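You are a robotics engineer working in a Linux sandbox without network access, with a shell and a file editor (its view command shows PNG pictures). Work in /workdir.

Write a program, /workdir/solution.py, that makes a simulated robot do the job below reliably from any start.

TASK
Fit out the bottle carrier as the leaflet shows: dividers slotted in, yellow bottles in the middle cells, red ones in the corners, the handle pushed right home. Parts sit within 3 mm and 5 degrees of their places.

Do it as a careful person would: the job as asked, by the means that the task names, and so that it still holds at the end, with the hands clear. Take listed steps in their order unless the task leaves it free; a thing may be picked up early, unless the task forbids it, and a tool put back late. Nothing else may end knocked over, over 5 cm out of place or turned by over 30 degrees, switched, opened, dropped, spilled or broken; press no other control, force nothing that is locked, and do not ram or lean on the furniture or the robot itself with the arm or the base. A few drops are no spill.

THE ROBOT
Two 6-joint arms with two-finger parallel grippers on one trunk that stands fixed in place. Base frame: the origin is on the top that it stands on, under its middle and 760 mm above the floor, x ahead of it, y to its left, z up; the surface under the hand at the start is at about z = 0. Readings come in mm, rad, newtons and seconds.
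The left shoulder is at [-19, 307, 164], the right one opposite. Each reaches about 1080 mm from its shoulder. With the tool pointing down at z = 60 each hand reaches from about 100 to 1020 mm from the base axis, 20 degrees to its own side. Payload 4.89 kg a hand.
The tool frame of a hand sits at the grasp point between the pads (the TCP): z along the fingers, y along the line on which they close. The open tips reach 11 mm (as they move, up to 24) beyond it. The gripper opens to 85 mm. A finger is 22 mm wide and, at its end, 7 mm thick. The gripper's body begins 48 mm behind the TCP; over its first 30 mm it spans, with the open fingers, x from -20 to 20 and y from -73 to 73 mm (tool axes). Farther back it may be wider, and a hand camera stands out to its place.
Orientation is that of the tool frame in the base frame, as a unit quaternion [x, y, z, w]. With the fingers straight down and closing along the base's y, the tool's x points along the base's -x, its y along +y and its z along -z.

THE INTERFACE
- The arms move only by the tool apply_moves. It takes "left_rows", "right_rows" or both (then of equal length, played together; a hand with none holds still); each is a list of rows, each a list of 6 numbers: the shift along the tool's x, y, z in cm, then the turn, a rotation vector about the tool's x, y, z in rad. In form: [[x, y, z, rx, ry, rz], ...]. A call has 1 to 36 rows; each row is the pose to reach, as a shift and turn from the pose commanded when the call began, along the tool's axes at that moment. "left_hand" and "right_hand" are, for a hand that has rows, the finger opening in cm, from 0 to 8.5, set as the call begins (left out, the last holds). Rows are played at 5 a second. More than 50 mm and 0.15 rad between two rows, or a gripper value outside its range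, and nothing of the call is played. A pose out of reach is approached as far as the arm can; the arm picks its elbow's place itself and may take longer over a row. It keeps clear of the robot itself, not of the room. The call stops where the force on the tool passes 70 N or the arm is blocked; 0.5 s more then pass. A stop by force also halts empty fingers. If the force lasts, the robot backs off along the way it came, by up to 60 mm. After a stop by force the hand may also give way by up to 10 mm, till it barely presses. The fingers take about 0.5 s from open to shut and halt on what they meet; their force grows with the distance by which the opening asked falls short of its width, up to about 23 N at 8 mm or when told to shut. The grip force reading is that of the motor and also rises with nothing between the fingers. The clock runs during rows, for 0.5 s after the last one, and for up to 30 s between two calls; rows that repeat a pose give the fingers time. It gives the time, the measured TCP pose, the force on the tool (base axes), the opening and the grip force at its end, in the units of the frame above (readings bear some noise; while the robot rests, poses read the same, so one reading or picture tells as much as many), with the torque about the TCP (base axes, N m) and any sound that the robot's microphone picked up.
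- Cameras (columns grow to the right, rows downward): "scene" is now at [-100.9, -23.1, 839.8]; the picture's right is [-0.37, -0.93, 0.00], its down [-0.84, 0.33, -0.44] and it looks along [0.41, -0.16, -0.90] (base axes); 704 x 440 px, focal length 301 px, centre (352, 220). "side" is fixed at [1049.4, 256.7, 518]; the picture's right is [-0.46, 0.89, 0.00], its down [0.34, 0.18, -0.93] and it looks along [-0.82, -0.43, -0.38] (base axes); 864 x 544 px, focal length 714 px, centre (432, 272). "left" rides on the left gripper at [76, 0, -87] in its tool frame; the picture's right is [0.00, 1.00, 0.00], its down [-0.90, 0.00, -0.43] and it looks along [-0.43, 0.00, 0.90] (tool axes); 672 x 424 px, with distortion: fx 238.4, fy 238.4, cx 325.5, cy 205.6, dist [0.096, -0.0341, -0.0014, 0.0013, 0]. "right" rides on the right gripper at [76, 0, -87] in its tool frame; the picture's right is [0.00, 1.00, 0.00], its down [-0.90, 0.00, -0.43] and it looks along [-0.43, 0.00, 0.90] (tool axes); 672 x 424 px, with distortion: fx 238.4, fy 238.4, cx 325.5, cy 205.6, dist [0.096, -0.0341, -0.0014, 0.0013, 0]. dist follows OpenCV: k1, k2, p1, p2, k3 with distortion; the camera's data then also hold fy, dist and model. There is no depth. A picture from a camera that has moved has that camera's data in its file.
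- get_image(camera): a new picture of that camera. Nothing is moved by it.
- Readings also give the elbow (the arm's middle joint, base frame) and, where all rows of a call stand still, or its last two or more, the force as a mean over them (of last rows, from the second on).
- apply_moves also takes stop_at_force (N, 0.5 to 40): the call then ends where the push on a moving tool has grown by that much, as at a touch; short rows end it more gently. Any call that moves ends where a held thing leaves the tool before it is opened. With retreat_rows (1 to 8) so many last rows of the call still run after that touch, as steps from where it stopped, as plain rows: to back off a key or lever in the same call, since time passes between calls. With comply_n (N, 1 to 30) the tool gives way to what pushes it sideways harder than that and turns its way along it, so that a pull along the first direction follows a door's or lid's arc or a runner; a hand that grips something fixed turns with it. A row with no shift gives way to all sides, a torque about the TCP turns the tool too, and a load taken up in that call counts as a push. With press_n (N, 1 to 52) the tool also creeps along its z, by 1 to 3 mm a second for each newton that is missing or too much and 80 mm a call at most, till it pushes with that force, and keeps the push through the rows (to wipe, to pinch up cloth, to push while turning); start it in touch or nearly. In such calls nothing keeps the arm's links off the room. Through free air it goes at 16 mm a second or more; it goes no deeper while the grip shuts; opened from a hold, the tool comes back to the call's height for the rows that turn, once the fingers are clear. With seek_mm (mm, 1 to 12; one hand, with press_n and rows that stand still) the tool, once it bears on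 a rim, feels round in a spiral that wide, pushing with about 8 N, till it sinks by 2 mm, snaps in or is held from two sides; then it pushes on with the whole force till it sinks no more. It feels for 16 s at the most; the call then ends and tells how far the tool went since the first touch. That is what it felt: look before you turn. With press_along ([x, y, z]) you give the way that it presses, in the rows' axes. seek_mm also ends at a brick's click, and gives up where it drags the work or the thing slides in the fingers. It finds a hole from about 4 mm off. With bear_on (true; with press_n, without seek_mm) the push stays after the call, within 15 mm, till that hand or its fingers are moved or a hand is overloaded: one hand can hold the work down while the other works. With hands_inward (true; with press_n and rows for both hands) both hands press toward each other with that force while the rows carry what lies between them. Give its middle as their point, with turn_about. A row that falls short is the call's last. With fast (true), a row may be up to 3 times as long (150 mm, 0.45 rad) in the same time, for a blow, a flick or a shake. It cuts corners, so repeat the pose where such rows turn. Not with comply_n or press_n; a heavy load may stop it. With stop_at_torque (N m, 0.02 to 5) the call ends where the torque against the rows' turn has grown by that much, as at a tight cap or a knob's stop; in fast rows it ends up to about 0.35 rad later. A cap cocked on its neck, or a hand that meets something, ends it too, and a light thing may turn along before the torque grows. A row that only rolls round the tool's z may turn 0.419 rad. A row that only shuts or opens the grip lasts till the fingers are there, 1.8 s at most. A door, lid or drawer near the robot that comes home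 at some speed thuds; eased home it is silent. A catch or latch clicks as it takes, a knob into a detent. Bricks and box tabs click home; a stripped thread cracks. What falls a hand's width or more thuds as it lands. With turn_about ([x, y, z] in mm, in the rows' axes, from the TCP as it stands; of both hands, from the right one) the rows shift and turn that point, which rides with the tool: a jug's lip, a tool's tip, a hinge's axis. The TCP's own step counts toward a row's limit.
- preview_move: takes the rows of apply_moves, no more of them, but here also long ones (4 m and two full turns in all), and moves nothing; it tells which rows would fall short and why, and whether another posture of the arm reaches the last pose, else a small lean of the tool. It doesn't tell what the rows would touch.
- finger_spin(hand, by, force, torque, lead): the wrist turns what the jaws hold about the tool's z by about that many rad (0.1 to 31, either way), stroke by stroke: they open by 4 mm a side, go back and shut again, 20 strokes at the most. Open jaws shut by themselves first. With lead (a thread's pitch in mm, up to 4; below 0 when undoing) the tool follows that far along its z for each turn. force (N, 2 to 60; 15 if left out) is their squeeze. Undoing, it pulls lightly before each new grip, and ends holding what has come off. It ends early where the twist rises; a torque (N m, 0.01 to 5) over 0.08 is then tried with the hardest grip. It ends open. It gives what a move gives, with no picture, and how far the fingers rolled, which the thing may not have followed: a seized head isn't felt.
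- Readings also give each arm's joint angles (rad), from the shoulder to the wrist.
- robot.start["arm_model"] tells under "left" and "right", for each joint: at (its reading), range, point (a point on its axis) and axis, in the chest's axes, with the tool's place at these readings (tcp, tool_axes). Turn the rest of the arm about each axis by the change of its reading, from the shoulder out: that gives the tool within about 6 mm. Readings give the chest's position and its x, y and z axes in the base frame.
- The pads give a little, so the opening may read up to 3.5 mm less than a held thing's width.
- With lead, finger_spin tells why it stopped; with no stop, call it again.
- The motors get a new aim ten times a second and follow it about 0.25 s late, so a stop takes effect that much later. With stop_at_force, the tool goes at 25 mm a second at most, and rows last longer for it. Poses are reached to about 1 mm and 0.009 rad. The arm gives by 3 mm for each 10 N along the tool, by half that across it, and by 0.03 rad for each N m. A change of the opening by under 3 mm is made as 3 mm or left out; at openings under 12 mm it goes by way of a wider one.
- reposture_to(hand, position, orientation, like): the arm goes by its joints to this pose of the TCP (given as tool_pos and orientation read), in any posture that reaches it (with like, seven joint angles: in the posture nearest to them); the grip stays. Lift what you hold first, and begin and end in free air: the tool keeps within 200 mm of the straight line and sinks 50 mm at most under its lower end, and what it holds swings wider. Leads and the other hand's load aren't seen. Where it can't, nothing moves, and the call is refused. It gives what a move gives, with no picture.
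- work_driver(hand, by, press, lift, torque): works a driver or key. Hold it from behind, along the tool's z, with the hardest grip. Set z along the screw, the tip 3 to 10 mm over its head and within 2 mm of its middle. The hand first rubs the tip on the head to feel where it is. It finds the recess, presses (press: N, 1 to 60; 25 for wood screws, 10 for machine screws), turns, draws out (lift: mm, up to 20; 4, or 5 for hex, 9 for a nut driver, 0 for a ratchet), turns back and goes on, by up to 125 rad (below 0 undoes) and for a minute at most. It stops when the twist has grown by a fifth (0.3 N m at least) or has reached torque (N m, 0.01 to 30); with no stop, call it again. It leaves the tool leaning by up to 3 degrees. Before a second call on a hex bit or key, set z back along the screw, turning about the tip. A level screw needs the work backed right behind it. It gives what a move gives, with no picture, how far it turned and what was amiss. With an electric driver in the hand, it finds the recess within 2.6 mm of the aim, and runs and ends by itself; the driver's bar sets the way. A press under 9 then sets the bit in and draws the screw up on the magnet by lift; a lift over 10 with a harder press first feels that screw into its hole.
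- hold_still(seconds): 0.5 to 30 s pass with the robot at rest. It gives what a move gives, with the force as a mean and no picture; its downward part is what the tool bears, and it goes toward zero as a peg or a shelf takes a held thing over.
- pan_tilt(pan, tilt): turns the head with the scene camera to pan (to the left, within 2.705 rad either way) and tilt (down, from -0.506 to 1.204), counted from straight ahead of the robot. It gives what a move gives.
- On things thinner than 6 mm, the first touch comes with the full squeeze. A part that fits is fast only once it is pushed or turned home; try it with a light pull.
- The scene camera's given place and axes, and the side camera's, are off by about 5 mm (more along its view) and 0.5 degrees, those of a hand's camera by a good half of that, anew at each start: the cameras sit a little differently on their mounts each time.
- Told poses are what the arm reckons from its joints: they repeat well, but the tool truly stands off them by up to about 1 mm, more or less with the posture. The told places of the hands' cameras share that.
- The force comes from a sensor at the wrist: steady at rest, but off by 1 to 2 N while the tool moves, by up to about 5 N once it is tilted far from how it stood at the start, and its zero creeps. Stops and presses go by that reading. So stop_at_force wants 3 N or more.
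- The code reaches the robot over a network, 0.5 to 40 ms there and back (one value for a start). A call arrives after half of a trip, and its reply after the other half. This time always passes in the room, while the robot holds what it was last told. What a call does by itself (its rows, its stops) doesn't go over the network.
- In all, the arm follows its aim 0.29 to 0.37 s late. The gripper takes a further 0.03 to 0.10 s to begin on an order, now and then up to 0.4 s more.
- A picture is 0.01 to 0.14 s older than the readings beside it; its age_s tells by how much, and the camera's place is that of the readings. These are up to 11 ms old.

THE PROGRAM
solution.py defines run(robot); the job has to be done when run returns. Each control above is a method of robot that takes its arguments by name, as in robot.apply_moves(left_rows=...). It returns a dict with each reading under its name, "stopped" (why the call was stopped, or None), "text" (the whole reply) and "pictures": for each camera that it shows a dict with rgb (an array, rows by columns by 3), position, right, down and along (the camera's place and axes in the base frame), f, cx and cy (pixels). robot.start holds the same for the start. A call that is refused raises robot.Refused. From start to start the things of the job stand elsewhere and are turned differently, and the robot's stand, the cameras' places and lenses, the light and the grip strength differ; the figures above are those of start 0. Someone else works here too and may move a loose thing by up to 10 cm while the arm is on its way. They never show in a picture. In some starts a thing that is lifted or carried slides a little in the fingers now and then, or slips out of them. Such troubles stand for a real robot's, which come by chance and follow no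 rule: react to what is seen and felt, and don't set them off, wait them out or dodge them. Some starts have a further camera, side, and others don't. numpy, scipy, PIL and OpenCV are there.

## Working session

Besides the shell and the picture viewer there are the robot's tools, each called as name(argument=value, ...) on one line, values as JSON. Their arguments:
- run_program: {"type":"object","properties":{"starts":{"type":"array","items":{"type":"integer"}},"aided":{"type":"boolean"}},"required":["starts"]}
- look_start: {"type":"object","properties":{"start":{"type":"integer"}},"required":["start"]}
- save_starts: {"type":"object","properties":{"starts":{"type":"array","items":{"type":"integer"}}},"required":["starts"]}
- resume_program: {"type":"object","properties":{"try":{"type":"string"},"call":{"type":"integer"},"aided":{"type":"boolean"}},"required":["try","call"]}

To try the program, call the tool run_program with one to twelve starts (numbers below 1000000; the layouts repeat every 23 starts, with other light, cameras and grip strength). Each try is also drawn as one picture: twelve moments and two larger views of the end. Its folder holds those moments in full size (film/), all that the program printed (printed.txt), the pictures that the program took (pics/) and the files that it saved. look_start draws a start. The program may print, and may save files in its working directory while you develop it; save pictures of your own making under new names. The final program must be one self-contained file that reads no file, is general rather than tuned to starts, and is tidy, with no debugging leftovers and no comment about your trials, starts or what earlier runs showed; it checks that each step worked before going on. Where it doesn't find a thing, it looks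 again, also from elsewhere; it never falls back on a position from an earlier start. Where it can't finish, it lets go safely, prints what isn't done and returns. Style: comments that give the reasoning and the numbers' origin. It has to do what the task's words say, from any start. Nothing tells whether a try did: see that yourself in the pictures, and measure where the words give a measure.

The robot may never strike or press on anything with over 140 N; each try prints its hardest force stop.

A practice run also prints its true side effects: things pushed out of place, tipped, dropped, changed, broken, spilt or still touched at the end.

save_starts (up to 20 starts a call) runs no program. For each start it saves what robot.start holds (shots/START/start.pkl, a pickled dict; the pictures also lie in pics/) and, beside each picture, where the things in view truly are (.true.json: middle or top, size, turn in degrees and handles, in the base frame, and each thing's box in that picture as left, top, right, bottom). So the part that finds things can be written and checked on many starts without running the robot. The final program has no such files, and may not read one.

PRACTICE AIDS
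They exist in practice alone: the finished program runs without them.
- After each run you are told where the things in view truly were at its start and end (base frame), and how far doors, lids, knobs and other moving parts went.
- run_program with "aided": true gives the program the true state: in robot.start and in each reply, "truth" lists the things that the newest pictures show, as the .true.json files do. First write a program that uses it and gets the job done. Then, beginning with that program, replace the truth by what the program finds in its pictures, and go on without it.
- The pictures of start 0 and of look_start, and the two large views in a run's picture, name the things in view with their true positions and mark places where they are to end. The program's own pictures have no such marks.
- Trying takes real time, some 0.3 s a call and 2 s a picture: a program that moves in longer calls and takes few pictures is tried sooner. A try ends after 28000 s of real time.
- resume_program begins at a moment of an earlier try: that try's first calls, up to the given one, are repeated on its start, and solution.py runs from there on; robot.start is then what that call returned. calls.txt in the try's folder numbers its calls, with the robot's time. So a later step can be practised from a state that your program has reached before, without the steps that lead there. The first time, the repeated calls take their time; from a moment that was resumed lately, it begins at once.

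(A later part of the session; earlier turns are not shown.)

View /workdir/dev/m.png

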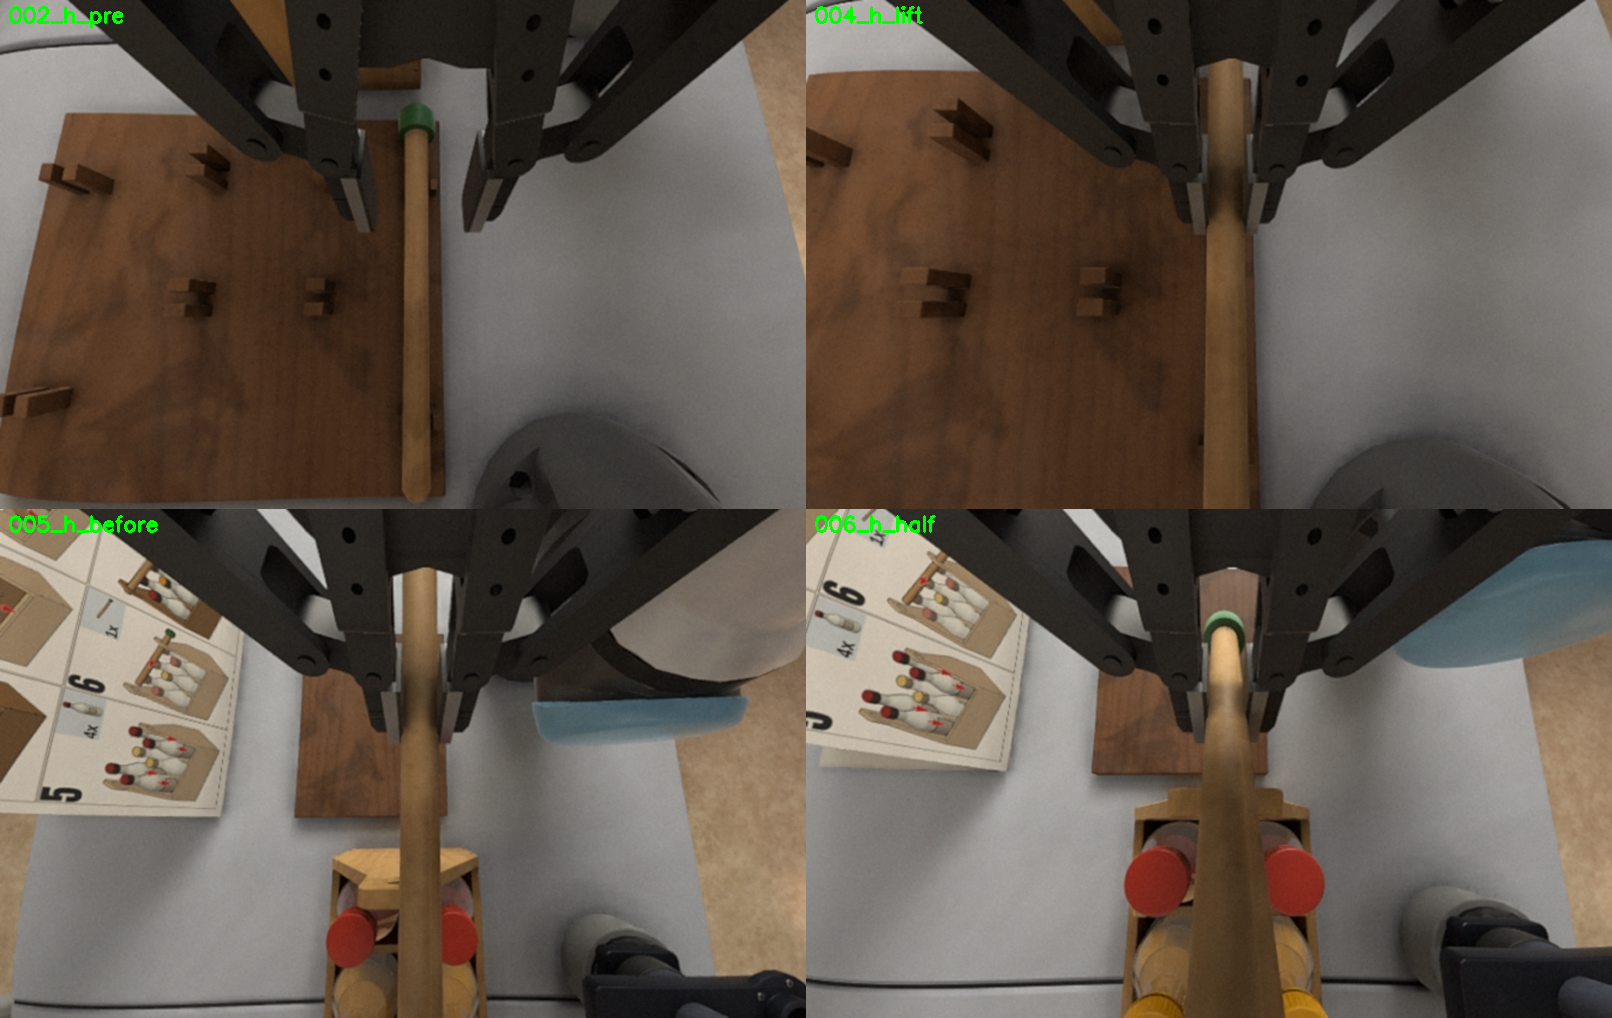

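```bash
cd /workdir; ls; wc -l src/* dev/*; cat src/a_geometry.py src/b_parts.py
```

```text
dev
pics
runs
shots
solution.py
src
start0
    106 src/a_geometry.py
     42 src/b_parts.py
    143 src/c_arm.py
     46 dev/base0.py
    132 dev/exp1.py
     78 dev/exp2.py
     30 dev/geo.py
   8290 dev/m.png
  29940 dev/m2.png
     33 dev/reach.py
     16 dev/show.py
     13 dev/truth.py
  38869 total
import cv2
import numpy as np
from scipy.spatial import ConvexHull
from scipy.spatial.transform import Rotation

# ------------------------------------------------------------------ poses
# A pose is a 4 x 4 matrix in mm; angles are in degrees unless they are rotation vectors.

X, Y, Z = np.eye(3)


def unit(v):
    v = np.asarray(v, float)
    return v / np.maximum(np.linalg.norm(v, axis=-1, keepdims=True), 1e-12)


def cross(a, b):
    return np.array([a[1] * b[2] - a[2] * b[1], a[2] * b[0] - a[0] * b[2], a[0] * b[1] - a[1] * b[0]])


def pose(position=(0, 0, 0), axes=np.eye(3)):
    T = np.eye(4)
    T[:3, :3], T[:3, 3] = axes, position
    return T


def shift(x=0.0, y=0.0, z=0.0):
    return pose((x, y, z))


def rotation(vector):
    return cv2.Rodrigues(np.array(vector, float))[0]


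def rotation_vector(R):
    return Rotation.from_matrix(R[:3, :3]).as_rotvec()


def turn(axis, degrees):
    return pose(axes=rotation(unit(axis) * np.radians(degrees)))


def inverse(T):
    return pose(-T[:3, :3].T @ T[:3, 3], T[:3, :3].T)


def place(T, points):
    return np.asarray(points, float) @ T[:3, :3].T + T[:3, 3]


def heading(v):
    return np.degrees(np.arctan2(v[1], v[0]))


def angle_between(a, b):
    return np.degrees(np.arccos(np.clip(unit(a) @ unit(b), -1, 1)))


def gap(A, B):
    """How far apart two poses are: (mm, degrees)."""
    return np.linalg.norm(A[:3, 3] - B[:3, 3]), np.degrees(np.linalg.norm(rotation_vector(A[:3, :3].T @ B[:3, :3])))


def hand_down(position, yaw=0.0, lean=0.0, roll=0.0):
    """Fingers down. At yaw 0 they close along y and the camera is on the -x side; lean > 0 lifts the camera."""
    return pose(position) @ turn(Z, yaw) @ turn(Y, 180 + lean) @ turn(X, roll)


# ------------------------------------------------------------------ shapes


class Solid:
    """A convex body, as its face planes (n . p + d <= 0 inside) and its corners."""

    def __init__(self, corners):
        hull = ConvexHull(corners)
        self.corners = np.asarray(corners, float)[hull.vertices]
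        self.planes = np.unique(hull.equations.round(6) + 0.0, axis=0)
        self.middle = (self.corners.min(0) + self.corners.max(0)) / 2
        self.radius = np.linalg.norm(self.corners - self.middle, axis=1).max()

    def distance(self, points):
        """Never more than the true distance; below zero inside."""
        return (points @ self.planes[:, :3].T + self.planes[:, 3]).max(-1)

    def hides(self, eye, points, skin):
        """Which points lie behind this body, grown by skin, as seen from the eye."""
        rays = points - eye
        start = self.planes[:, :3] @ eye + self.planes[:, 3] - skin
        rate = rays @ self.planes[:, :3].T
        rate[np.abs(rate) < 1e-9] = 1e-9
        crossing = -start / rate
        enter = np.where(rate < 0, crossing, 0).max(1)
        leave = np.where(rate > 0, crossing, 1).min(1)
        return np.maximum(enter, 0) < np.minimum(leave, 1)


def box(xs, ys, zs):
    return Solid([(x, y, z) for x in xs for y in ys for z in zs])


def lathe(profile, sides=12):
    """A convex body of revolution about z from (radius, z) pairs; its flats touch the true surface."""
    a = np.arange(sides) * 2 * np.pi / sides
    return Solid([(r / np.cos(np.pi / sides) * c, r / np.cos(np.pi / sides) * s, z)
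                  for r, z in profile for c, s in zip(np.cos(a), np.sin(a))])
# ------------------------------------------------------------------ the parts
# All sizes were measured on the parts themselves. Each part's origin is the middle of its foot, its x runs
# along its length. The handle's origin is its tip, and its z runs towards the knob.

FLOOR = 8.0             # top of the carrier's bottom
WALL_TOP = 80.0
END_INNER, END_OUTER, END_TOP = 96.0, 106.0, 220.0
HALF_INNER, HALF_OUTER = 63.0, 71.0
HOLE_HEIGHT, HOLE_RADIUS = 200.0, 9.0
CELL = 66.0             # 60 mm cell + 6 mm divider
SHEET = 6.0
SLOT_WIDTH, SLOT_DEPTH = 7.0, 38.0
LONG_SIZE, SHORT_SIZE = (191.0, 75.0), (125.0, 92.0)
BOTTLE_RADIUS, BOTTLE_HEIGHT, CAP_RADIUS, CAP_FOOT = 28.0, 165.0, 16.0, 150.0
ROD_RADIUS, ROD_LENGTH, KNOB_RADIUS, HANDLE_LENGTH = 8.0, 224.0, 13.0, 242.0
BOARD_TOP = 14.0


def carrier_solids():
    solids = [box((-END_INNER, END_INNER), (-HALF_INNER, HALF_INNER), (0, FLOOR))]
    for s in (-1, 1):
        xs = (s * END_INNER, s * END_OUTER)
        solids.append(box((-END_INNER, END_INNER), (s * HALF_INNER, s * HALF_OUTER), (0, WALL_TOP)))
        solids.append(Solid([(x, t * y, z) for x in xs for t in (-1, 1) for y, z in ((71, 0), (71, 82), (22, 178))]))
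        solids.append(Solid([(x, t * y, z) for x in xs for t in (-1, 1) for y, z in ((22, 178), (22, 214), (16, 220))]))
    return solids


def sheet_solids(size):
    return [box((-size[0] / 2, size[0] / 2), (-SHEET / 2, SHEET / 2), (0, size[1]))]


SOLIDS = {
    "carrier": carrier_solids(),
    "long": sheet_solids(LONG_SIZE),
    "short": sheet_solids(SHORT_SIZE),
    "bottle": [lathe([(28, 0), (28, 90), (24, 108), (14, 136)]), lathe([(16, 136), (16, BOTTLE_HEIGHT)])],
    "handle": [lathe([(ROD_RADIUS, 0), (ROD_RADIUS, ROD_LENGTH)]), lathe([(KNOB_RADIUS, ROD_LENGTH), (KNOB_RADIUS, HANDLE_LENGTH)])],
    "table": [box((-400, 1200), (-1200, 1200), (-200, 0))],
    "mast": [box((-130, 80), (-60, 60), (0, 115)),
             Solid([(x + dx, dy, z) for x, z in ((0, 100), (-110, 900)) for dx in (-25, 25) for dy in (-25, 25)])],
}
```

```bash
cd /workdir; cat src/c_arm.py; cat dev/exp1.py
```

```text
# ------------------------------------------------------------------ the arms

HANDS = ("left", "right")
SIDE = {"left": 1, "right": -1}


def beads(a, b, radius, spacing):
    """Balls (x, y, z, radius) in a row from a to b."""
    n = max(2, int(np.ceil(np.linalg.norm(np.subtract(b, a)) / spacing)) + 1)
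    return np.c_[np.linspace(a, b, n), np.full(n, radius)]


def place_balls(T, balls):
    return np.c_[place(T, balls[:, :3]), balls[:, 3]]


def tip_reach(opening):
    """How far the finger tips reach beyond the TCP: 24 mm shut, 11 mm open."""
    return 24 - 13 * (opening / 85) ** 2.5


def finger_balls(opening):
    """The two finger tips: 22 mm wide, 7 mm thick at the end and 14 mm thick from 6 mm further up."""
    tip, w = tip_reach(opening), opening / 2
    rows = [beads((x, s * (w + 3.5), tip - 3), (x, s * (w + 3.5), tip - 35), 3.5, 6) for s in (-1, 1) for x in (-7.5, 0, 7.5)]
    rows += [beads((0, s * (w + 8), tip - 12), (0, s * (w + 8), tip - 40), 7, 7) for s in (-1, 1)]
    return np.vstack(rows)


def hand_balls(opening):
    """The gripper behind its finger tips, with the camera on +x and the plug housing on -x."""
    tip, w = tip_reach(opening), opening / 2
    knuckle = np.array([0, 57 + 9 * (opening / 85) ** 0.7, -66 - 22 * opening / 85])
    rows = []
    for s in (-1, 1):
        mirror = np.array([1, s, 1])
        for x in (-7, 7):
            rows.append(beads(mirror * (x, w + 8, tip - 46), mirror * (x, w + 24, tip - 51), 8, 8))
            rows.append(beads(mirror * (1.5 * x, w + 9, tip - 52), mirror * (1.5 * x, 14, -76), 10, 10))
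        rows.append(beads(mirror * (0, w + 26, tip - 52), mirror * knuckle, 9, 8))
        rows.append(beads(mirror * knuckle, mirror * (0, 30, -90), 10, 10))
        rows.append(beads(mirror * (0, 8, -68), mirror * (0, 26, -92), 19, 12))
        rows.append(beads((-46, 6 * s, -95), (-46, 6 * s, -115), 14, 10))
        rows.append(beads((76, 5 * s, -100), (87, 5 * s, -104), 17, 10))
        rows.append(beads((20, 20 * s, -118), (-20, 20 * s, -118), 15, 13))
    rows += [beads((35, 0, -124), (72, 0, -108), 9, 10), beads((0, 0, -135), (0, 0, -200), 39, 16)]
    return np.vstack(rows)


def gripper_balls(opening):
    return np.vstack([finger_balls(opening), hand_balls(opening)])


class Arm:
    """Kinematics of one arm in its usual posture (elbow up, wrist ahead), sized from robot.start["arm_model"]."""

    def __init__(self, hand, model, chest):
        self.side = SIDE[hand]
        points, axes = np.array(model["point"]), np.array(model["axis"])
        self.base = points[0] + chest
        self.range = np.delete(np.array(model["range"]), 2, axis=0)
        across = unit(axes[1])
        self.upper = np.linalg.norm(np.cross(points[3] - points[1], across))
        self.fore = np.linalg.norm(np.cross(points[4] - points[3], across))
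        self.shoulder_out, self.fore_out, self.wrist_out = (abs((points[k] - points[0]) @ across) for k in (1, 4, 5))
        self.wrist = abs((points[6] - points[5]) @ axes[5])
        self.hand = abs((np.array(model["tcp"]) - points[5]) @ axes[6])

    def frame(self, pan):
        """The arm's forward direction and the direction in which its shoulder stands out."""
        h = -self.side * pan
        return np.array([np.cos(h), np.sin(h), 0]), self.side * np.array([np.sin(h), -np.cos(h), 0])

    def wrist_link(self, position, along):
        """The first joint's angle and the direction of the wrist's link for a TCP place and finger direction."""
        centre = position - self.hand * along - self.base
        reach = np.hypot(*centre[:2])
        if reach < self.wrist_out + 25:
            return None, None
        pan = -self.side * np.arctan2(centre[1], centre[0]) - np.arcsin(self.wrist_out / reach)
        link = -self.side * cross(along, self.frame(pan)[1])
        if np.linalg.norm(link) < 0.35:     # within 20 degrees of the wrist's singular posture
            return None, None
        return pan, unit(link)

    def joints(self, T):
        """The six joint angles for this tool pose, or None where it is out of reach or near a joint's end."""
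        pan, link = self.wrist_link(T[:3, 3], T[:3, 2])
        if pan is None:
            return None
        ahead, out = self.frame(pan)
        end = T[:3, 3] - self.hand * T[:3, 2] - self.base - self.wrist * link
        forward, up = end @ ahead, end[2]
        cosine = (forward ** 2 + up ** 2 - self.upper ** 2 - self.fore ** 2) / (2 * self.upper * self.fore)
        if abs(cosine) > 0.95:              # within 18 degrees of a straight or folded elbow
            return None
        elbow = np.arccos(cosine)
        lift = np.arctan2(forward, up) - np.arctan2(self.fore * np.sin(elbow), self.upper + self.fore * cosine)
        pitch = lift + elbow - np.arctan2(link @ ahead, link[2]) + np.pi / 2
        roll = -self.side * np.arctan2(T[:3, 1] @ link, -T[:3, 0] @ link)
        q = np.array([pan, lift, elbow, pitch, np.arccos(T[:3, 2] @ out), roll])
        return q if np.all((q > self.range[:, 0] + 0.08) & (q < self.range[:, 1] - 0.08)) else None

    def pose_with_roll(self, position, along, roll):
        """The tool pose with this place, finger direction and angle of the last joint."""
        _, link = self.wrist_link(position, along)
        if link is None:
            return None
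        a = -self.side * roll
        y = np.sin(a) * link - np.cos(a) * cross(along, link)
        return pose(position, np.array([cross(y, along), y, along]).T)

    def links(self, q):
        """Balls that cover the arm (radii of a UR5e's housings): foot to elbow, and forearm to wrist."""
        ahead, out = self.frame(q[0])
        elbow = self.base + self.upper * (np.sin(q[1]) * ahead + np.cos(q[1]) * Z)
        end = elbow + self.fore * (np.sin(q[1] + q[2]) * ahead + np.cos(q[1] + q[2]) * Z)
        slope = q[1] + q[2] - q[3] + np.pi / 2
        link = np.sin(slope) * ahead + np.cos(slope) * Z
        wrist = end + self.wrist_out * out
        inner = [beads(self.base * (1, 1, 0) + 60 * Z, self.base + 15 * Z, 64, 40),
                 beads(self.base, self.base + (self.shoulder_out + 20) * out, 62, 25),
                 beads(self.base + self.shoulder_out * out, elbow + self.shoulder_out * out, 52, 40),
                 beads(elbow + 15 * out, elbow + (self.shoulder_out + 10) * out, 60, 40)]
        outer = [beads(elbow + self.fore_out * out, end + self.fore_out * out, 42, 35),
                 beads(end - 15 * out, wrist, 43, 30), beads(wrist - 15 * link, wrist + self.wrist * link, 43, 30)]
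        return np.vstack(inner), np.vstack(outer)


def clearance(balls, things, beyond=60.0):
    """The least distance from the balls to the things, (kind, pose) each; beyond where all are farther."""
    least = beyond
    for kind, T in things:
        local = (balls[:, :3] - T[:3, 3]) @ T[:3, :3]
        for solid in SOLIDS[kind]:
            near = np.linalg.norm(local - solid.middle, axis=1) - balls[:, 3] - solid.radius < least
            if near.any():
                least = min(least, (solid.distance(local[near]) - balls[near, 3]).min())
    return least


def ball_gap(a, b):
    return (np.linalg.norm(a[:, None, :3] - b[None, :, :3], axis=2) - a[:, None, 3] - b[None, :, 3]).min()
import pickle
class Body:
    def __init__(s,robot):
        s.robot=robot; s.now=robot.start; s.n=0; s.truth=robot.start.get('truth')
        s.arms={h:Arm(h,s.now['arm_model'][h],np.array(s.now['chest position'])) for h in HANDS}
        s.aim={h:s.tool(h) for h in HANDS}
    def tool(s,h): return pose(s.now[h+'_tool_pos'],Rotation.from_quat(s.now[h+'_orientation']).as_matrix())
    def log(s,h,tag):
        n=s.now; T=s.tool(h)
        print(f"{tag:10s} t{n['t']} p{n[h+'_tool_pos']} e{np.round(T[:3,3]-s.aim[h][:3,3],1).tolist()} r{np.round(np.degrees(rotation_vector(T[:3,:3]@s.aim[h][:3,:3].T)),1).tolist()} F{n[h+'_force']} M{n[h+'_torque']} w{n[h+'_width']} g{n[h+'_grip_force']}",n['stopped'] or '',[v for k,v in n.items() if 'sound' in k] or '')
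    def follow(s,h,poses,opening=None,tag='',**kw):
        poses=list(poses)+[poses[-1]]
        while poses:
            part,poses=poses[:36],poses[36:]
            back=inverse(s.aim[h])
            rows=[[*map(float,(back@T)[:3,3]/10),*map(float,rotation_vector(back@T))] for T in part]
            a={h+'_rows':rows,**kw}
            if opening is not None: a[h+'_hand']=opening/10
            s.now=s.robot.apply_moves(**a); s.aim[h]=part[-1]
            if s.now['stopped']:
                s.log(h,tag); s.aim[h]=s.tool(h); return False
        if tag: s.log(h,tag)
        return True
    def way(s,h,A,B,step,astep):
        arm=s.arms[h]; qa,qb=arm.joints(A),arm.joints(B)
        d,a=gap(A,B); a=max(a,np.degrees(abs(qa[5]-qb[5])))
        n=int(np.ceil(1.5*max(d/step,a/astep)))+1
        out=[]
        for k in range(1,n+1):
            f=k/n; f=f*f*(3-2*f)
            if a<30:
                out.append(pose(A[:3,3]+f*(B[:3,3]-A[:3,3]),A[:3,:3]@rotation(f*rotation_vector(A[:3,:3].T@B[:3,:3]))))
            else: out.append(arm.pose_with_roll(A[:3,3]+f*(B[:3,3]-A[:3,3]),unit(A[:3,2]*(1-f)+B[:3,2]*f),qa[5]+f*(qb[5]-qa[5])))
        return out
    def go(s,h,*Ts,step=45,astep=6,**kw):
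        P=[];A=s.aim[h]
        for B in Ts: P+=s.way(h,A,B,step,astep); A=B
        return s.follow(h,P,**kw)
    def grip(s,h,w,tag='grip'): s.follow(h,[s.aim[h]]*3,opening=w,tag=tag)
    def snap(s,cam,name):
        r=s.robot.get_image(camera=cam); pic=dict(r['pictures'][cam]); s.truth=pic['truth']=r.get('truth')
        pic['now']={k:v for k,v in s.now.items() if k not in('pictures','truth','arm_model')}; s.n+=1
        pickle.dump(pic,open(f'{s.n:03d}_{name}.pkl','wb'))
    def true(s,name): return [t for t in s.truth if t['name']==name]
def show(b,*names):
    for n in names: print('    ',n,[(t['centre'],t['yaw'],t['tilt']) for t in b.true(n)])
def up(T,z): return pose((T[0,3],T[1,3],z),T[:3,:3])
def run(robot):
    b=Body(robot); L,R='left','right'
    b.go(R,up(b.aim[R],450),hand_down((560,-286,450)))
    b.go(L,hand_down((330,0,380),0)); b.snap(L,'over')
    b.snap('scene','scene')
    b.go(L,hand_down((260,0,340),-90)); b.snap(L,'over')
    t=b.true('bottle carrier')[0]; C=pose((*t['centre'][:2],0))@turn(Z,t['yaw']); print('carrier',t)
    def sheet(name,k,G,goal,twist):
        b.go(L,up(hand_down((330,200,0),0),330)); b.snap(L,'board')
        ts=[t for t in b.true(name) if t['foot_top_z'][0]>10]; t=sorted(ts,key=lambda t:t['centre'][1])[0]; show(b,name)
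        P=pose((*t['centre'][:2],14))@turn(Z,t['yaw'])
        b.go(L,shift(0,0,70)@P@G,opening=35); b.snap(L,k+'_pre'); show(b,name)
        ts=[t for t in b.true(name) if t['foot_top_z'][0]>10]; t=sorted(ts,key=lambda t:t['centre'][1])[0]
        P=pose((*t['centre'][:2],14))@turn(Z,t['yaw'])
        b.go(L,shift(0,0,40)@P@G); b.go(L,P@G,stop_at_force=8,tag='down'); b.snap(L,k+'_at')
        b.grip(L,0); b.snap(L,k+'_shut'); show(b,name)
        b.go(L,shift(0,0,35)@P@G,step=10,tag='lift'); b.snap(L,k+'_lift'); show(b,name)
        hi=shift(0,0,230)@goal@G
        b.go(L,up(b.aim[L],hi[2,3]),shift(0,0,230)@goal@turn(Z,twist)@G,tag='hover'); b.snap(L,k+'_hover'); show(b,name,'bottle carrier')
        b.go(L,shift(0,0,120)@goal@turn(Z,twist)@G,step=20,tag='lower')
        b.go(L,shift(0,0,85)@goal@turn(Z,twist)@G,stop_at_force=6,tag='lower'); b.snap(L,k+'_low'); show(b,name)
        b.go(L,shift(0,0,85)@goal@G,astep=3,stop_at_force=6,tag='square'); b.snap(L,k+'_sq'); show(b,name,'bottle carrier')
        for z in (70,55,30,5,-3):
            if not b.go(L,shift(0,0,z)@goal@G,stop_at_force=8,tag=f'in{z}'): break
        b.follow(L,[b.aim[L]],tag='hold')
        b.snap(L,k+'_in'); show(b,name,'bottle carrier')
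        b.grip(L,16); b.go(L,b.aim[L]@shift(0,0,-40),step=15,tag='off'); b.snap(L,k+'_off'); show(b,name,'bottle carrier')
        b.go(L,up(b.aim[L],330))
    sheet('long divider','long',hand_down((20,0,74),0),C@shift(0,0,FLOOR),20)
    for u in (33,-33):
        sheet('short divider','short',hand_down((20,0,97),0,25),C@shift(u,0,FLOOR)@turn(Z,90),12)
    b.go(L,hand_down((450,250,400)))
    cells=[(0,33),(0,-33),(66,33),(66,-33),(-66,33),(-66,-33)]
    for i,(u,v) in enumerate(cells):
        name='small yellow bottle' if i<2 else 'small red bottle'
        b.go(R,hand_down((400,-290,380))); b.snap(R,'bottles'); show(b,name)
        allb=[t for t in b.truth if 'small' in t['name'] and t['foot_top_z'][0]!=8]
        t=sorted([t for t in allb if t['name']==name],key=lambda t:-t['centre'][1])[0]
        G52=gripper_balls(52); arm=b.arms[R]
        def score(P,obs,dzs):
            c=99
            for dz in dzs:
                T=shift(0,0,dz)@P; q=arm.joints(T)
                if q is None: return -99
                inner,outer=arm.links(q); g=place_balls(T,G52)
                c=min(c,clearance(np.vstack([inner,outer,g]),obs),ball_gap(inner,g)-25)
            return c
        obs=[('carrier',C),('mast',np.eye(4))]+[('bottle',shift(*o['centre'][:2],14)) for o in allb if o is not t]
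        lean=0 if i%2==0 and t['centre'][1]>-330 else 25
        yaw=max(range(-180,180,15),key=lambda y:min(25,score(hand_down((*t['centre'][:2],14+163),y,lean),obs,(0,110)))-abs(y)/100)
        P=hand_down((*t['centre'][:2],14+163),yaw,lean); print('bottle',t['centre'],lean,yaw,score(P,obs,(0,110)))
        b.go(R,shift(0,0,70)@P,opening=52); b.snap(R,'b_pre'); show(b,name)
        t=min(b.true(name),key=lambda o:np.linalg.norm(np.subtract(o['centre'],t['centre']))); P=hand_down((*t['centre'][:2],14+163),yaw,lean)
        b.go(R,shift(0,0,35)@P); b.go(R,P,stop_at_force=8,tag='down'); b.snap(R,'b_at'); b.grip(R,0)
        b.go(R,shift(0,0,25)@P,step=10,tag='lift'); b.snap(R,'b_lift'); show(b,name)
        c=place(C,(u,v,FLOOR+163)); obs=[('carrier',C),('mast',np.eye(4))]+[('bottle',C@shift(*k,FLOOR)) for k in cells[:i]]
        yaw2=max(range(-180,180,15),key=lambda y:min(25,score(hand_down(c,y,lean),obs,(0,30,60,110)))-abs(y-yaw)/100)
        Q=hand_down(c,yaw2,lean); print('  place',yaw2,score(Q,obs,(0,30,60,110)))
        b.go(R,up(P,405),up(Q,405),step=35,tag='hover'); b.snap(R,'b_hover'); show(b,name,'bottle carrier')
        b.go(R,shift(0,0,105)@Q,step=25,tag='low'); b.snap(R,'b_low'); show(b,name)
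        for z in (65,10,-4):
            if not b.go(R,shift(0,0,z)@Q,stop_at_force=5,tag=f'in{z}'): break
        b.grip(R,46); b.go(R,shift(0,0,70)@b.aim[R],step=20,tag='off'); b.snap(R,'b_off'); show(b,name,'bottle carrier')
        b.go(R,up(b.aim[R],380))
    b.go(R,hand_down((560,-286,450)))
    name='carrier handle'
    b.go(L,hand_down((250,200,300),0)); b.snap(L,'h_over'); show(b,name)
    t=b.true(name)[0]; H=pose(t['centre'])@turn(Z,t['yaw']+90)@shift(-121)   # x tip->knob
    G=hand_down((150,0,12),0)
    b.go(L,shift(0,0,70)@H@G,opening=40); b.snap(L,'h_pre'); b.go(L,shift(0,0,30)@H@G); b.go(L,H@G,stop_at_force=8,tag='down'); b.snap(L,'h_at'); b.grip(L,0)
    b.go(L,shift(0,0,30)@H@G,step=10,tag='lift'); b.snap(L,'h_lift'); show(b,name)
    def at(u): return C@shift(u,0,HOLE_HEIGHT)
    b.go(L,up(b.aim[L],300),up(at(120)@G,300),at(120)@G,tag='before'); b.snap(L,'h_before'); show(b,name,'bottle carrier')
    for u in (100,85,30,-26):
        if not b.go(L,at(u)@G,stop_at_force=6,tag=f'in{u}'): break
    b.snap(L,'h_half'); show(b,name,'bottle carrier')
    b.grip(L,40); b.go(L,shift(0,0,60)@b.aim[L],step=15); b.snap(L,'h_free'); show(b,name)
    G2=hand_down((50,0,12),0)
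    b.go(L,shift(0,0,60)@at(-26)@G2); b.snap(L,'h_pre2'); b.go(L,at(-26)@G2,stop_at_force=8,tag='down'); b.grip(L,0); b.snap(L,'h_re'); show(b,name)
    for u in (-85,-95,-102,-110,-116,-122):
        if not b.go(L,at(u)@G2,stop_at_force=6,tag=f'in{u}'): break
        if u==-85: b.snap(L,'h_second')
    b.snap(L,'h_home'); show(b,name,'bottle carrier')
    b.grip(L,40); b.go(L,shift(0,0,100)@b.aim[L],step=15); b.snap(L,'h_end'); show(b,name)
    b.go(L,hand_down((330,0,380),0)); b.snap(L,'end')
```

```bash
cd /workdir; cat dev/exp2.py dev/truth.py dev/show.py dev/geo.py; ls runs; ls runs/*start12 | head -150
```

```text
ARM={'left': {'at': [0.3468, 0.18972, 0.0, 1.4652, 1.65754, 1.57027, 0.3454], 'range': [[-2.96706, 2.96706], [-1.65806, 1.95477], [0.0, 0.0], [0.03491, 2.86234], [-1.15192, 4.76475], [-2.96706, 2.96706], [-3.05433, 3.05433]], 'point': [[60.0, 420.0, 0.0], [13.1, 290.2, 0.0], [13.1, 290.2, 0.0], [133.0, 386.2, 417.4], [500.4, 253.4, 384.4], [457.2, 134.0, 384.4], [551.5, 99.9, 284.7]], 'axis': [[0.0, 0.0, -1.0], [0.3398, 0.9405, 0.0], [0.0, 0.0, 0.0], [0.3398, 0.9405, 0.0], [-0.3398, -0.9405, 0.0], [0.9405, -0.3398, 0.0025], [-0.0021, 0.0014, 1.0]], 'slides': [False, False, False, False, False, False, False], 'tcp': [551.8, 99.7, 142.6], 'tool_axes': [[-1.0, 0.0013, -0.0021], [0.0013, 1.0, -0.0014], [0.0021, -0.0014, -1.0]]}, 'right': {'at': [-0.08849, -0.03124, 0.0, 1.6921, 1.65998, 1.57149, -0.08709], 'range': [[-2.96706, 2.96706], [-1.65806, 1.95477], [0.0, 0.0], [0.03491, 2.86234], [-1.15192, 4.76475], [-2.96706, 2.96706], [-3.05433, 3.05433]], 'point': [[60.0, -420.0, 0.0], [72.2, -282.5, 0.0], [72.2, -282.5, 0.0], [47.4, -411.9, 424.8], [436.3, -446.4, 389.6], [447.5, -319.9, 389.6], [547.0, -328.8, 289.5]], 'axis': [[0.0, 0.0, 1.0], [0.0884, 0.9961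, 0.0], [0.0, 0.0, 0.0], [0.0884, 0.9961, 0.0], [-0.0884, -0.9961, 0.0], [-0.9961, 0.0884, 0.0009], [-0.0009, -0.0005, -1.0]], 'slides': [False, False, False, False, False, False, False], 'tcp': [546.9, -328.8, 147.5], 'tool_axes': [[-1.0, 0.0014, 0.0009], [0.0014, 1.0, -0.0005], [-0.0009, -0.0005, -1.0]]}}
import pickle
class Body:
    def __init__(s,robot):
        s.robot=robot; s.now=robot.start; s.n=0; s.truth=robot.start.get('truth')
        print(list(s.now)); am=s.now.get('arm_model') or ARM; s.arms={h:Arm(h,am[h],np.array(s.now['chest position'])) for h in HANDS}
        s.aim={h:s.tool(h) for h in HANDS}
    def tool(s,h): return pose(s.now[h+'_tool_pos'],Rotation.from_quat(s.now[h+'_orientation']).as_matrix())
    def log(s,h,tag):
        n=s.now; T=s.tool(h)
        print(f"{tag:10s} t{n['t']} p{n[h+'_tool_pos']} e{np.round(T[:3,3]-s.aim[h][:3,3],1).tolist()} r{np.round(np.degrees(rotation_vector(T[:3,:3]@s.aim[h][:3,:3].T)),1).tolist()} F{n[h+'_force']} M{n[h+'_torque']} w{n[h+'_width']} g{n[h+'_grip_force']}",n['stopped'] or '',[v for k,v in n.items() if 'sound' in k] or '')
    def follow(s,h,poses,opening=None,tag='',**kw):
        poses=list(poses)+[poses[-1]]
        while poses:
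            part,poses=poses[:36],poses[36:]
            back=inverse(s.aim[h])
            rows=[[*map(float,(back@T)[:3,3]/10),*map(float,rotation_vector(back@T))] for T in part]
            a={h+'_rows':rows,**kw}
            if opening is not None: a[h+'_hand']=opening/10
            s.now=s.robot.apply_moves(**a); s.aim[h]=part[-1]
            if gap(s.tool(h),s.aim[h])[0]>6 and not s.now['stopped']:
                print('SHORT',[l for l in s.now['text'].split('\n') if not l.startswith(('left_','right_','chest','head'))],s.now['right_joint angles'],s.now['left_joint angles']); s.aim[h]=s.tool(h); return False
            if s.now['stopped']:
                s.log(h,tag); s.aim[h]=s.tool(h); return False
        if tag: s.log(h,tag)
        return True
    def way(s,h,A,B,step,astep):
        arm=s.arms[h]; qa,qb=arm.joints(A),arm.joints(B)
        d,a=gap(A,B); a=max(a,np.degrees(abs(qa[5]-qb[5])))
        n=int(np.ceil(1.5*max(d/step,a/astep)))+1
        out=[]
        for k in range(1,n+1):
            f=k/n; f=f*f*(3-2*f)
            if a<30:
                out.append(pose(A[:3,3]+f*(B[:3,3]-A[:3,3]),A[:3,:3]@rotation(f*rotation_vector(A[:3,:3].T@B[:3,:3]))))
            else: out.append(arm.pose_with_roll(A[:3,3]+f*(B[:3,3]-A[:3,3]),unit(A[:3,2]*(1-f)+B[:3,2]*f),qa[5]+f*(qb[5]-qa[5])))
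        return out
    def go(s,h,*Ts,step=45,astep=6,**kw):
        P=[];A=s.aim[h]
        for B in Ts: P+=s.way(h,A,B,step,astep); A=B
        return s.follow(h,P,**kw)
    def grip(s,h,w,tag='grip'): s.follow(h,[s.aim[h]]*3,opening=w,tag=tag)
    def snap(s,cam,name):
        r=s.robot.get_image(camera=cam); pic=dict(r['pictures'][cam]); s.truth=pic['truth']=r.get('truth')
        pic['now']={k:v for k,v in s.now.items() if k not in('pictures','truth','arm_model')}; s.n+=1
        pickle.dump(pic,open(f'{s.n:03d}_{name}.pkl','wb'))
    def true(s,name): return [t for t in s.truth if t['name']==name]
def show(b,*names):
    for n in names: print('    ',n,[(t['centre'],t['yaw'],t['tilt']) for t in b.true(n)])
def up(T,z): return pose((T[0,3],T[1,3],z),T[:3,:3])
def run(robot):
    b=Body(robot); L,R='left','right'
    C=pose((225,-17,0))@turn(Z,-90)
    name='carrier handle'
    b.go(L,hand_down((250,200,300),0)); b.snap(L,'h_over'); show(b,name)
    t=b.true(name)[0]; H=pose(t['centre'])@turn(Z,t['yaw']+90)@shift(-121)   # x tip->knob
    G=hand_down((150,0,13),0,15)
    b.go(L,shift(0,0,70)@H@G,opening=40); b.snap(L,'h_pre'); b.go(L,shift(0,0,30)@H@G); b.go(L,H@G,stop_at_force=8,tag='down'); b.snap(L,'h_at'); b.grip(L,0)
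    b.go(L,shift(0,0,30)@H@G,step=10,tag='lift'); b.snap(L,'h_lift'); show(b,name)
    def at(u): return C@shift(u,0,HOLE_HEIGHT)
    b.go(L,up(b.aim[L],270)); 
    back=inverse(b.aim[L]); rows=[[*map(float,(back@T)[:3,3]/10),*map(float,rotation_vector(back@T))] for T in b.way(L,b.aim[L],up(at(120)@G,270),45,6)]
    r=robot.preview_move(left_rows=rows); print(r)
    b.go(L,up(at(120)@G,270),tag='try')
    b.go(R,hand_down((560,-286,600)),hand_down((400,-286,730),0,-60),tag='park'); print(b.now['right_joint angles'])
    b.go(L,up(at(120)@G,270),at(120)@G,tag='before'); b.snap(L,'h_before'); show(b,name,'bottle carrier')
    for u in (100,85,30,-26):
        if not b.go(L,at(u)@G,stop_at_force=6,tag=f'in{u}'): break
    b.snap(L,'h_half'); show(b,name,'bottle carrier')
    b.grip(L,40); b.go(L,shift(0,0,60)@b.aim[L],step=15); b.snap(L,'h_free'); show(b,name)
    G2=hand_down((50,0,12),180,0)
    b.go(L,shift(0,0,60)@at(-26)@G2); b.snap(L,'h_pre2'); b.go(L,at(-26)@G2,stop_at_force=8,tag='down'); b.grip(L,0); b.snap(L,'h_re'); show(b,name)
    for u in (-85,-95,-102,-110,-116,-122):
        if not b.go(L,at(u)@G2,stop_at_force=6,tag=f'in{u}'): break
        if u==-85: b.snap(L,'h_second')
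    b.snap(L,'h_home'); show(b,name,'bottle carrier')
    b.grip(L,40); b.go(L,shift(0,0,100)@b.aim[L],step=15); b.snap(L,'h_end'); show(b,name)
    b.go(L,hand_down((330,0,380),0)); b.snap(L,'end')
import json,glob,pickle,sys
def things(s):
    out={}
    for f in sorted(glob.glob(f'/workdir/shots/{s}/pics/*.true.json')):
        for t in json.load(open(f))['things']:
            out[(t['name'],tuple(t['centre']))]=t
    return list(out.values())
if __name__=='__main__':
  for s in range(int(sys.argv[1]),int(sys.argv[2])):
    d=pickle.load(open(f'/workdir/shots/{s}/start.pkl','rb'))
    print('==',s,list(d['pictures']),d['left_tool_pos'],d['right_tool_pos'],d['head pan, tilt'], d['chest position'])
    T=things(s)
    print('  '+' | '.join(f"{t['name'].replace('small ','').replace(' bottle','').replace('bottle ','')} {[int(x) for x in t['centre']]} {int(t['yaw']) if 'small' not in t['name'] else ''}" for t in sorted(T,key=lambda t:t['name'])))
import pickle,numpy as np,cv2,sys
def load(f): return pickle.load(open(f,'rb'))
def mont(files,cols=2,scale=1.5,out='/workdir/dev/m.png',rot=False,crop=None,gain=1):
    ims=[]
    for f in files:
        im=load(f)['rgb'][:,:,::-1].copy() if f.endswith('pkl') else cv2.imread(f)
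        if crop: im=im[crop[1]:crop[3],crop[0]:crop[2]]
        if rot: im=im[::-1,::-1]
        im=cv2.resize(im,None,fx=scale,fy=scale,interpolation=cv2.INTER_CUBIC)
        if gain!=1: im=np.clip(im.astype(float)*gain,0,255).astype(np.uint8)
        cv2.putText(im,f.split('/')[-1][:-4],(8,22),0,0.7,(0,255,0),2)
        ims.append(im)
    H=max(i.shape[0] for i in ims);W=max(i.shape[1] for i in ims)
    ims=[cv2.copyMakeBorder(i,0,H-i.shape[0],0,W-i.shape[1],0) for i in ims]
    while len(ims)%cols: ims.append(np.zeros_like(ims[0]))
    cv2.imwrite(out,np.vstack([np.hstack(ims[i:i+cols]) for i in range(0,len(ims),cols)]))
import numpy as np,cv2,pickle
from scipy.spatial.transform import Rotation as Rot
def load(f): return pickle.load(open(f,'rb'))
def camR(p): return np.array([p['right'],p['down'],p['along']]).T
def proj(p,X,cal=None):
    R=camR(p); c=np.array(p['position'],float)
    if cal is not None:
        c=c+R@cal[:3]; R=R@Rot.from_rotvec(cal[3:6]).as_matrix()
    Y=(np.asarray(X,float)-c)@R
    x=Y[...,0]/Y[...,2]; y=Y[...,1]/Y[...,2]
    k1,k2,p1,p2,k3=p.get('dist',np.zeros(5))
    r2=x*x+y*y; g=1+k1*r2+k2*r2**2+k3*r2**3
    xd=x*g+2*p1*x*y+p2*(r2+2*x*x); yd=y*g+p1*(r2+2*y*y)+2*p2*x*y
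    bad=(Y[...,2]<=1)|(r2>2.6)
    uv=np.stack([p['f']*xd+p['cx'],p.get('fy',p['f'])*yd+p['cy']],-1)
    uv[bad]=-1e3
    return uv
def rect(p,o,a,b,ar,br,s=4,cal=None,gain=1.6,grid=10):
    A=np.arange(ar[0],ar[1],1/s);B=np.arange(br[1],br[0],-1/s)
    X=np.array(o,float)+A[None,:,None]*np.array(a,float)+B[:,None,None]*np.array(b,float)
    uv=proj(p,X,cal).astype(np.float32)
    im=cv2.remap(p['rgb'][:,:,::-1].copy(),uv[...,0],uv[...,1],cv2.INTER_CUBIC)
    im=np.clip(im*float(gain),0,255).astype(np.uint8)
    for x in range(int(np.ceil(ar[0]/grid))*grid,int(ar[1]),grid):
        for y in range(int(np.ceil(br[0]/grid))*grid,int(br[1])+1,grid):
            cv2.circle(im,(int((x-ar[0])*s),int((br[1]-y)*s)),1,(255,255,0),-1)
        if x%(2*grid)==0: cv2.putText(im,str(x),(int((x-ar[0])*s)-8,im.shape[0]-4),0,.4,(0,255,0),1)
    for y in range(int(np.ceil(br[0]/grid))*grid,int(br[1]),grid):
        if y%(2*grid)==0: cv2.putText(im,str(y),(2,int((br[1]-y)*s)+4),0,.4,(0,255,0),1)
    return im
002_start1
004_start9
005_start9
006_start12
007_start12
008_start12
009_start12
runs/006_start12:
001_over.pkl
002_scene.pkl
003_over.pkl
004_board.pkl
005_long_pre.pkl
006_long_at.pkl
007_long_shut.pkl
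008_long_lift.pkl
009_long_hover.pkl
010_long_low.pkl
011_long_sq.pkl
012_long_in.pkl
013_long_off.pkl
014_board.pkl
015_short_pre.pkl
016_short_at.pkl
017_short_shut.pkl
018_short_lift.pkl
019_short_hover.pkl
020_short_low.pkl
021_short_sq.pkl
022_short_in.pkl
023_short_off.pkl
024_board.pkl
025_short_pre.pkl
026_short_at.pkl
027_short_shut.pkl
028_short_lift.pkl
029_short_hover.pkl
030_short_low.pkl
031_short_sq.pkl
032_short_in.pkl
033_short_off.pkl
034_bottles.pkl
035_b_pre.pkl
036_b_at.pkl
037_b_lift.pkl
038_b_hover.pkl
039_b_low.pkl
040_b_off.pkl
041_bottles.pkl
042_b_pre.pkl
043_b_at.pkl
044_b_lift.pkl
045_b_hover.pkl
046_b_low.pkl
047_b_off.pkl
048_bottles.pkl
049_b_pre.pkl
050_b_at.pkl
051_b_lift.pkl
052_b_hover.pkl
053_b_low.pkl
054_b_off.pkl
055_bottles.pkl
056_b_pre.pkl
057_b_at.pkl
058_b_lift.pkl
059_b_hover.pkl
060_b_low.pkl
061_b_off.pkl
062_bottles.pkl
063_b_pre.pkl
064_b_at.pkl
065_b_lift.pkl
066_b_hover.pkl
067_b_low.pkl
068_b_off.pkl
069_bottles.pkl
070_b_pre.pkl
071_b_at.pkl
072_b_lift.pkl
073_b_hover.pkl
074_b_low.pkl
075_b_off.pkl
076_h_over.pkl
077_h_pre.pkl
calls.txt
film
film.png
pics
printed.txt
solution.py

runs/007_start12:
001_h_over.pkl
002_h_pre.pkl
003_h_at.pkl
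004_h_lift.pkl
calls.txt
film
film.png
pics
printed.txt
solution.py

runs/008_start12:
001_h_over.pkl
002_h_pre.pkl
003_h_at.pkl
004_h_lift.pkl
005_h_before.pkl
006_h_half.pkl
007_h_free.pkl
008_h_pre2.pkl
009_h_re.pkl
010_h_second.pkl
011_h_home.pkl
012_h_end.pkl
013_end.pkl
calls.txt
film
film.png
pics
printed.txt
solution.py

runs/009_start12:
001_h_over.pkl
002_h_pre.pkl
003_h_at.pkl
004_h_lift.pkl
005_h_before.pkl
006_h_half.pkl
007_h_free.pkl
008_h_pre2.pkl
009_h_re.pkl
010_h_second.pkl
011_h_home.pkl
012_h_end.pkl
013_end.pkl
calls.txt
film
film.png
pics
printed.txt
solution.py
```

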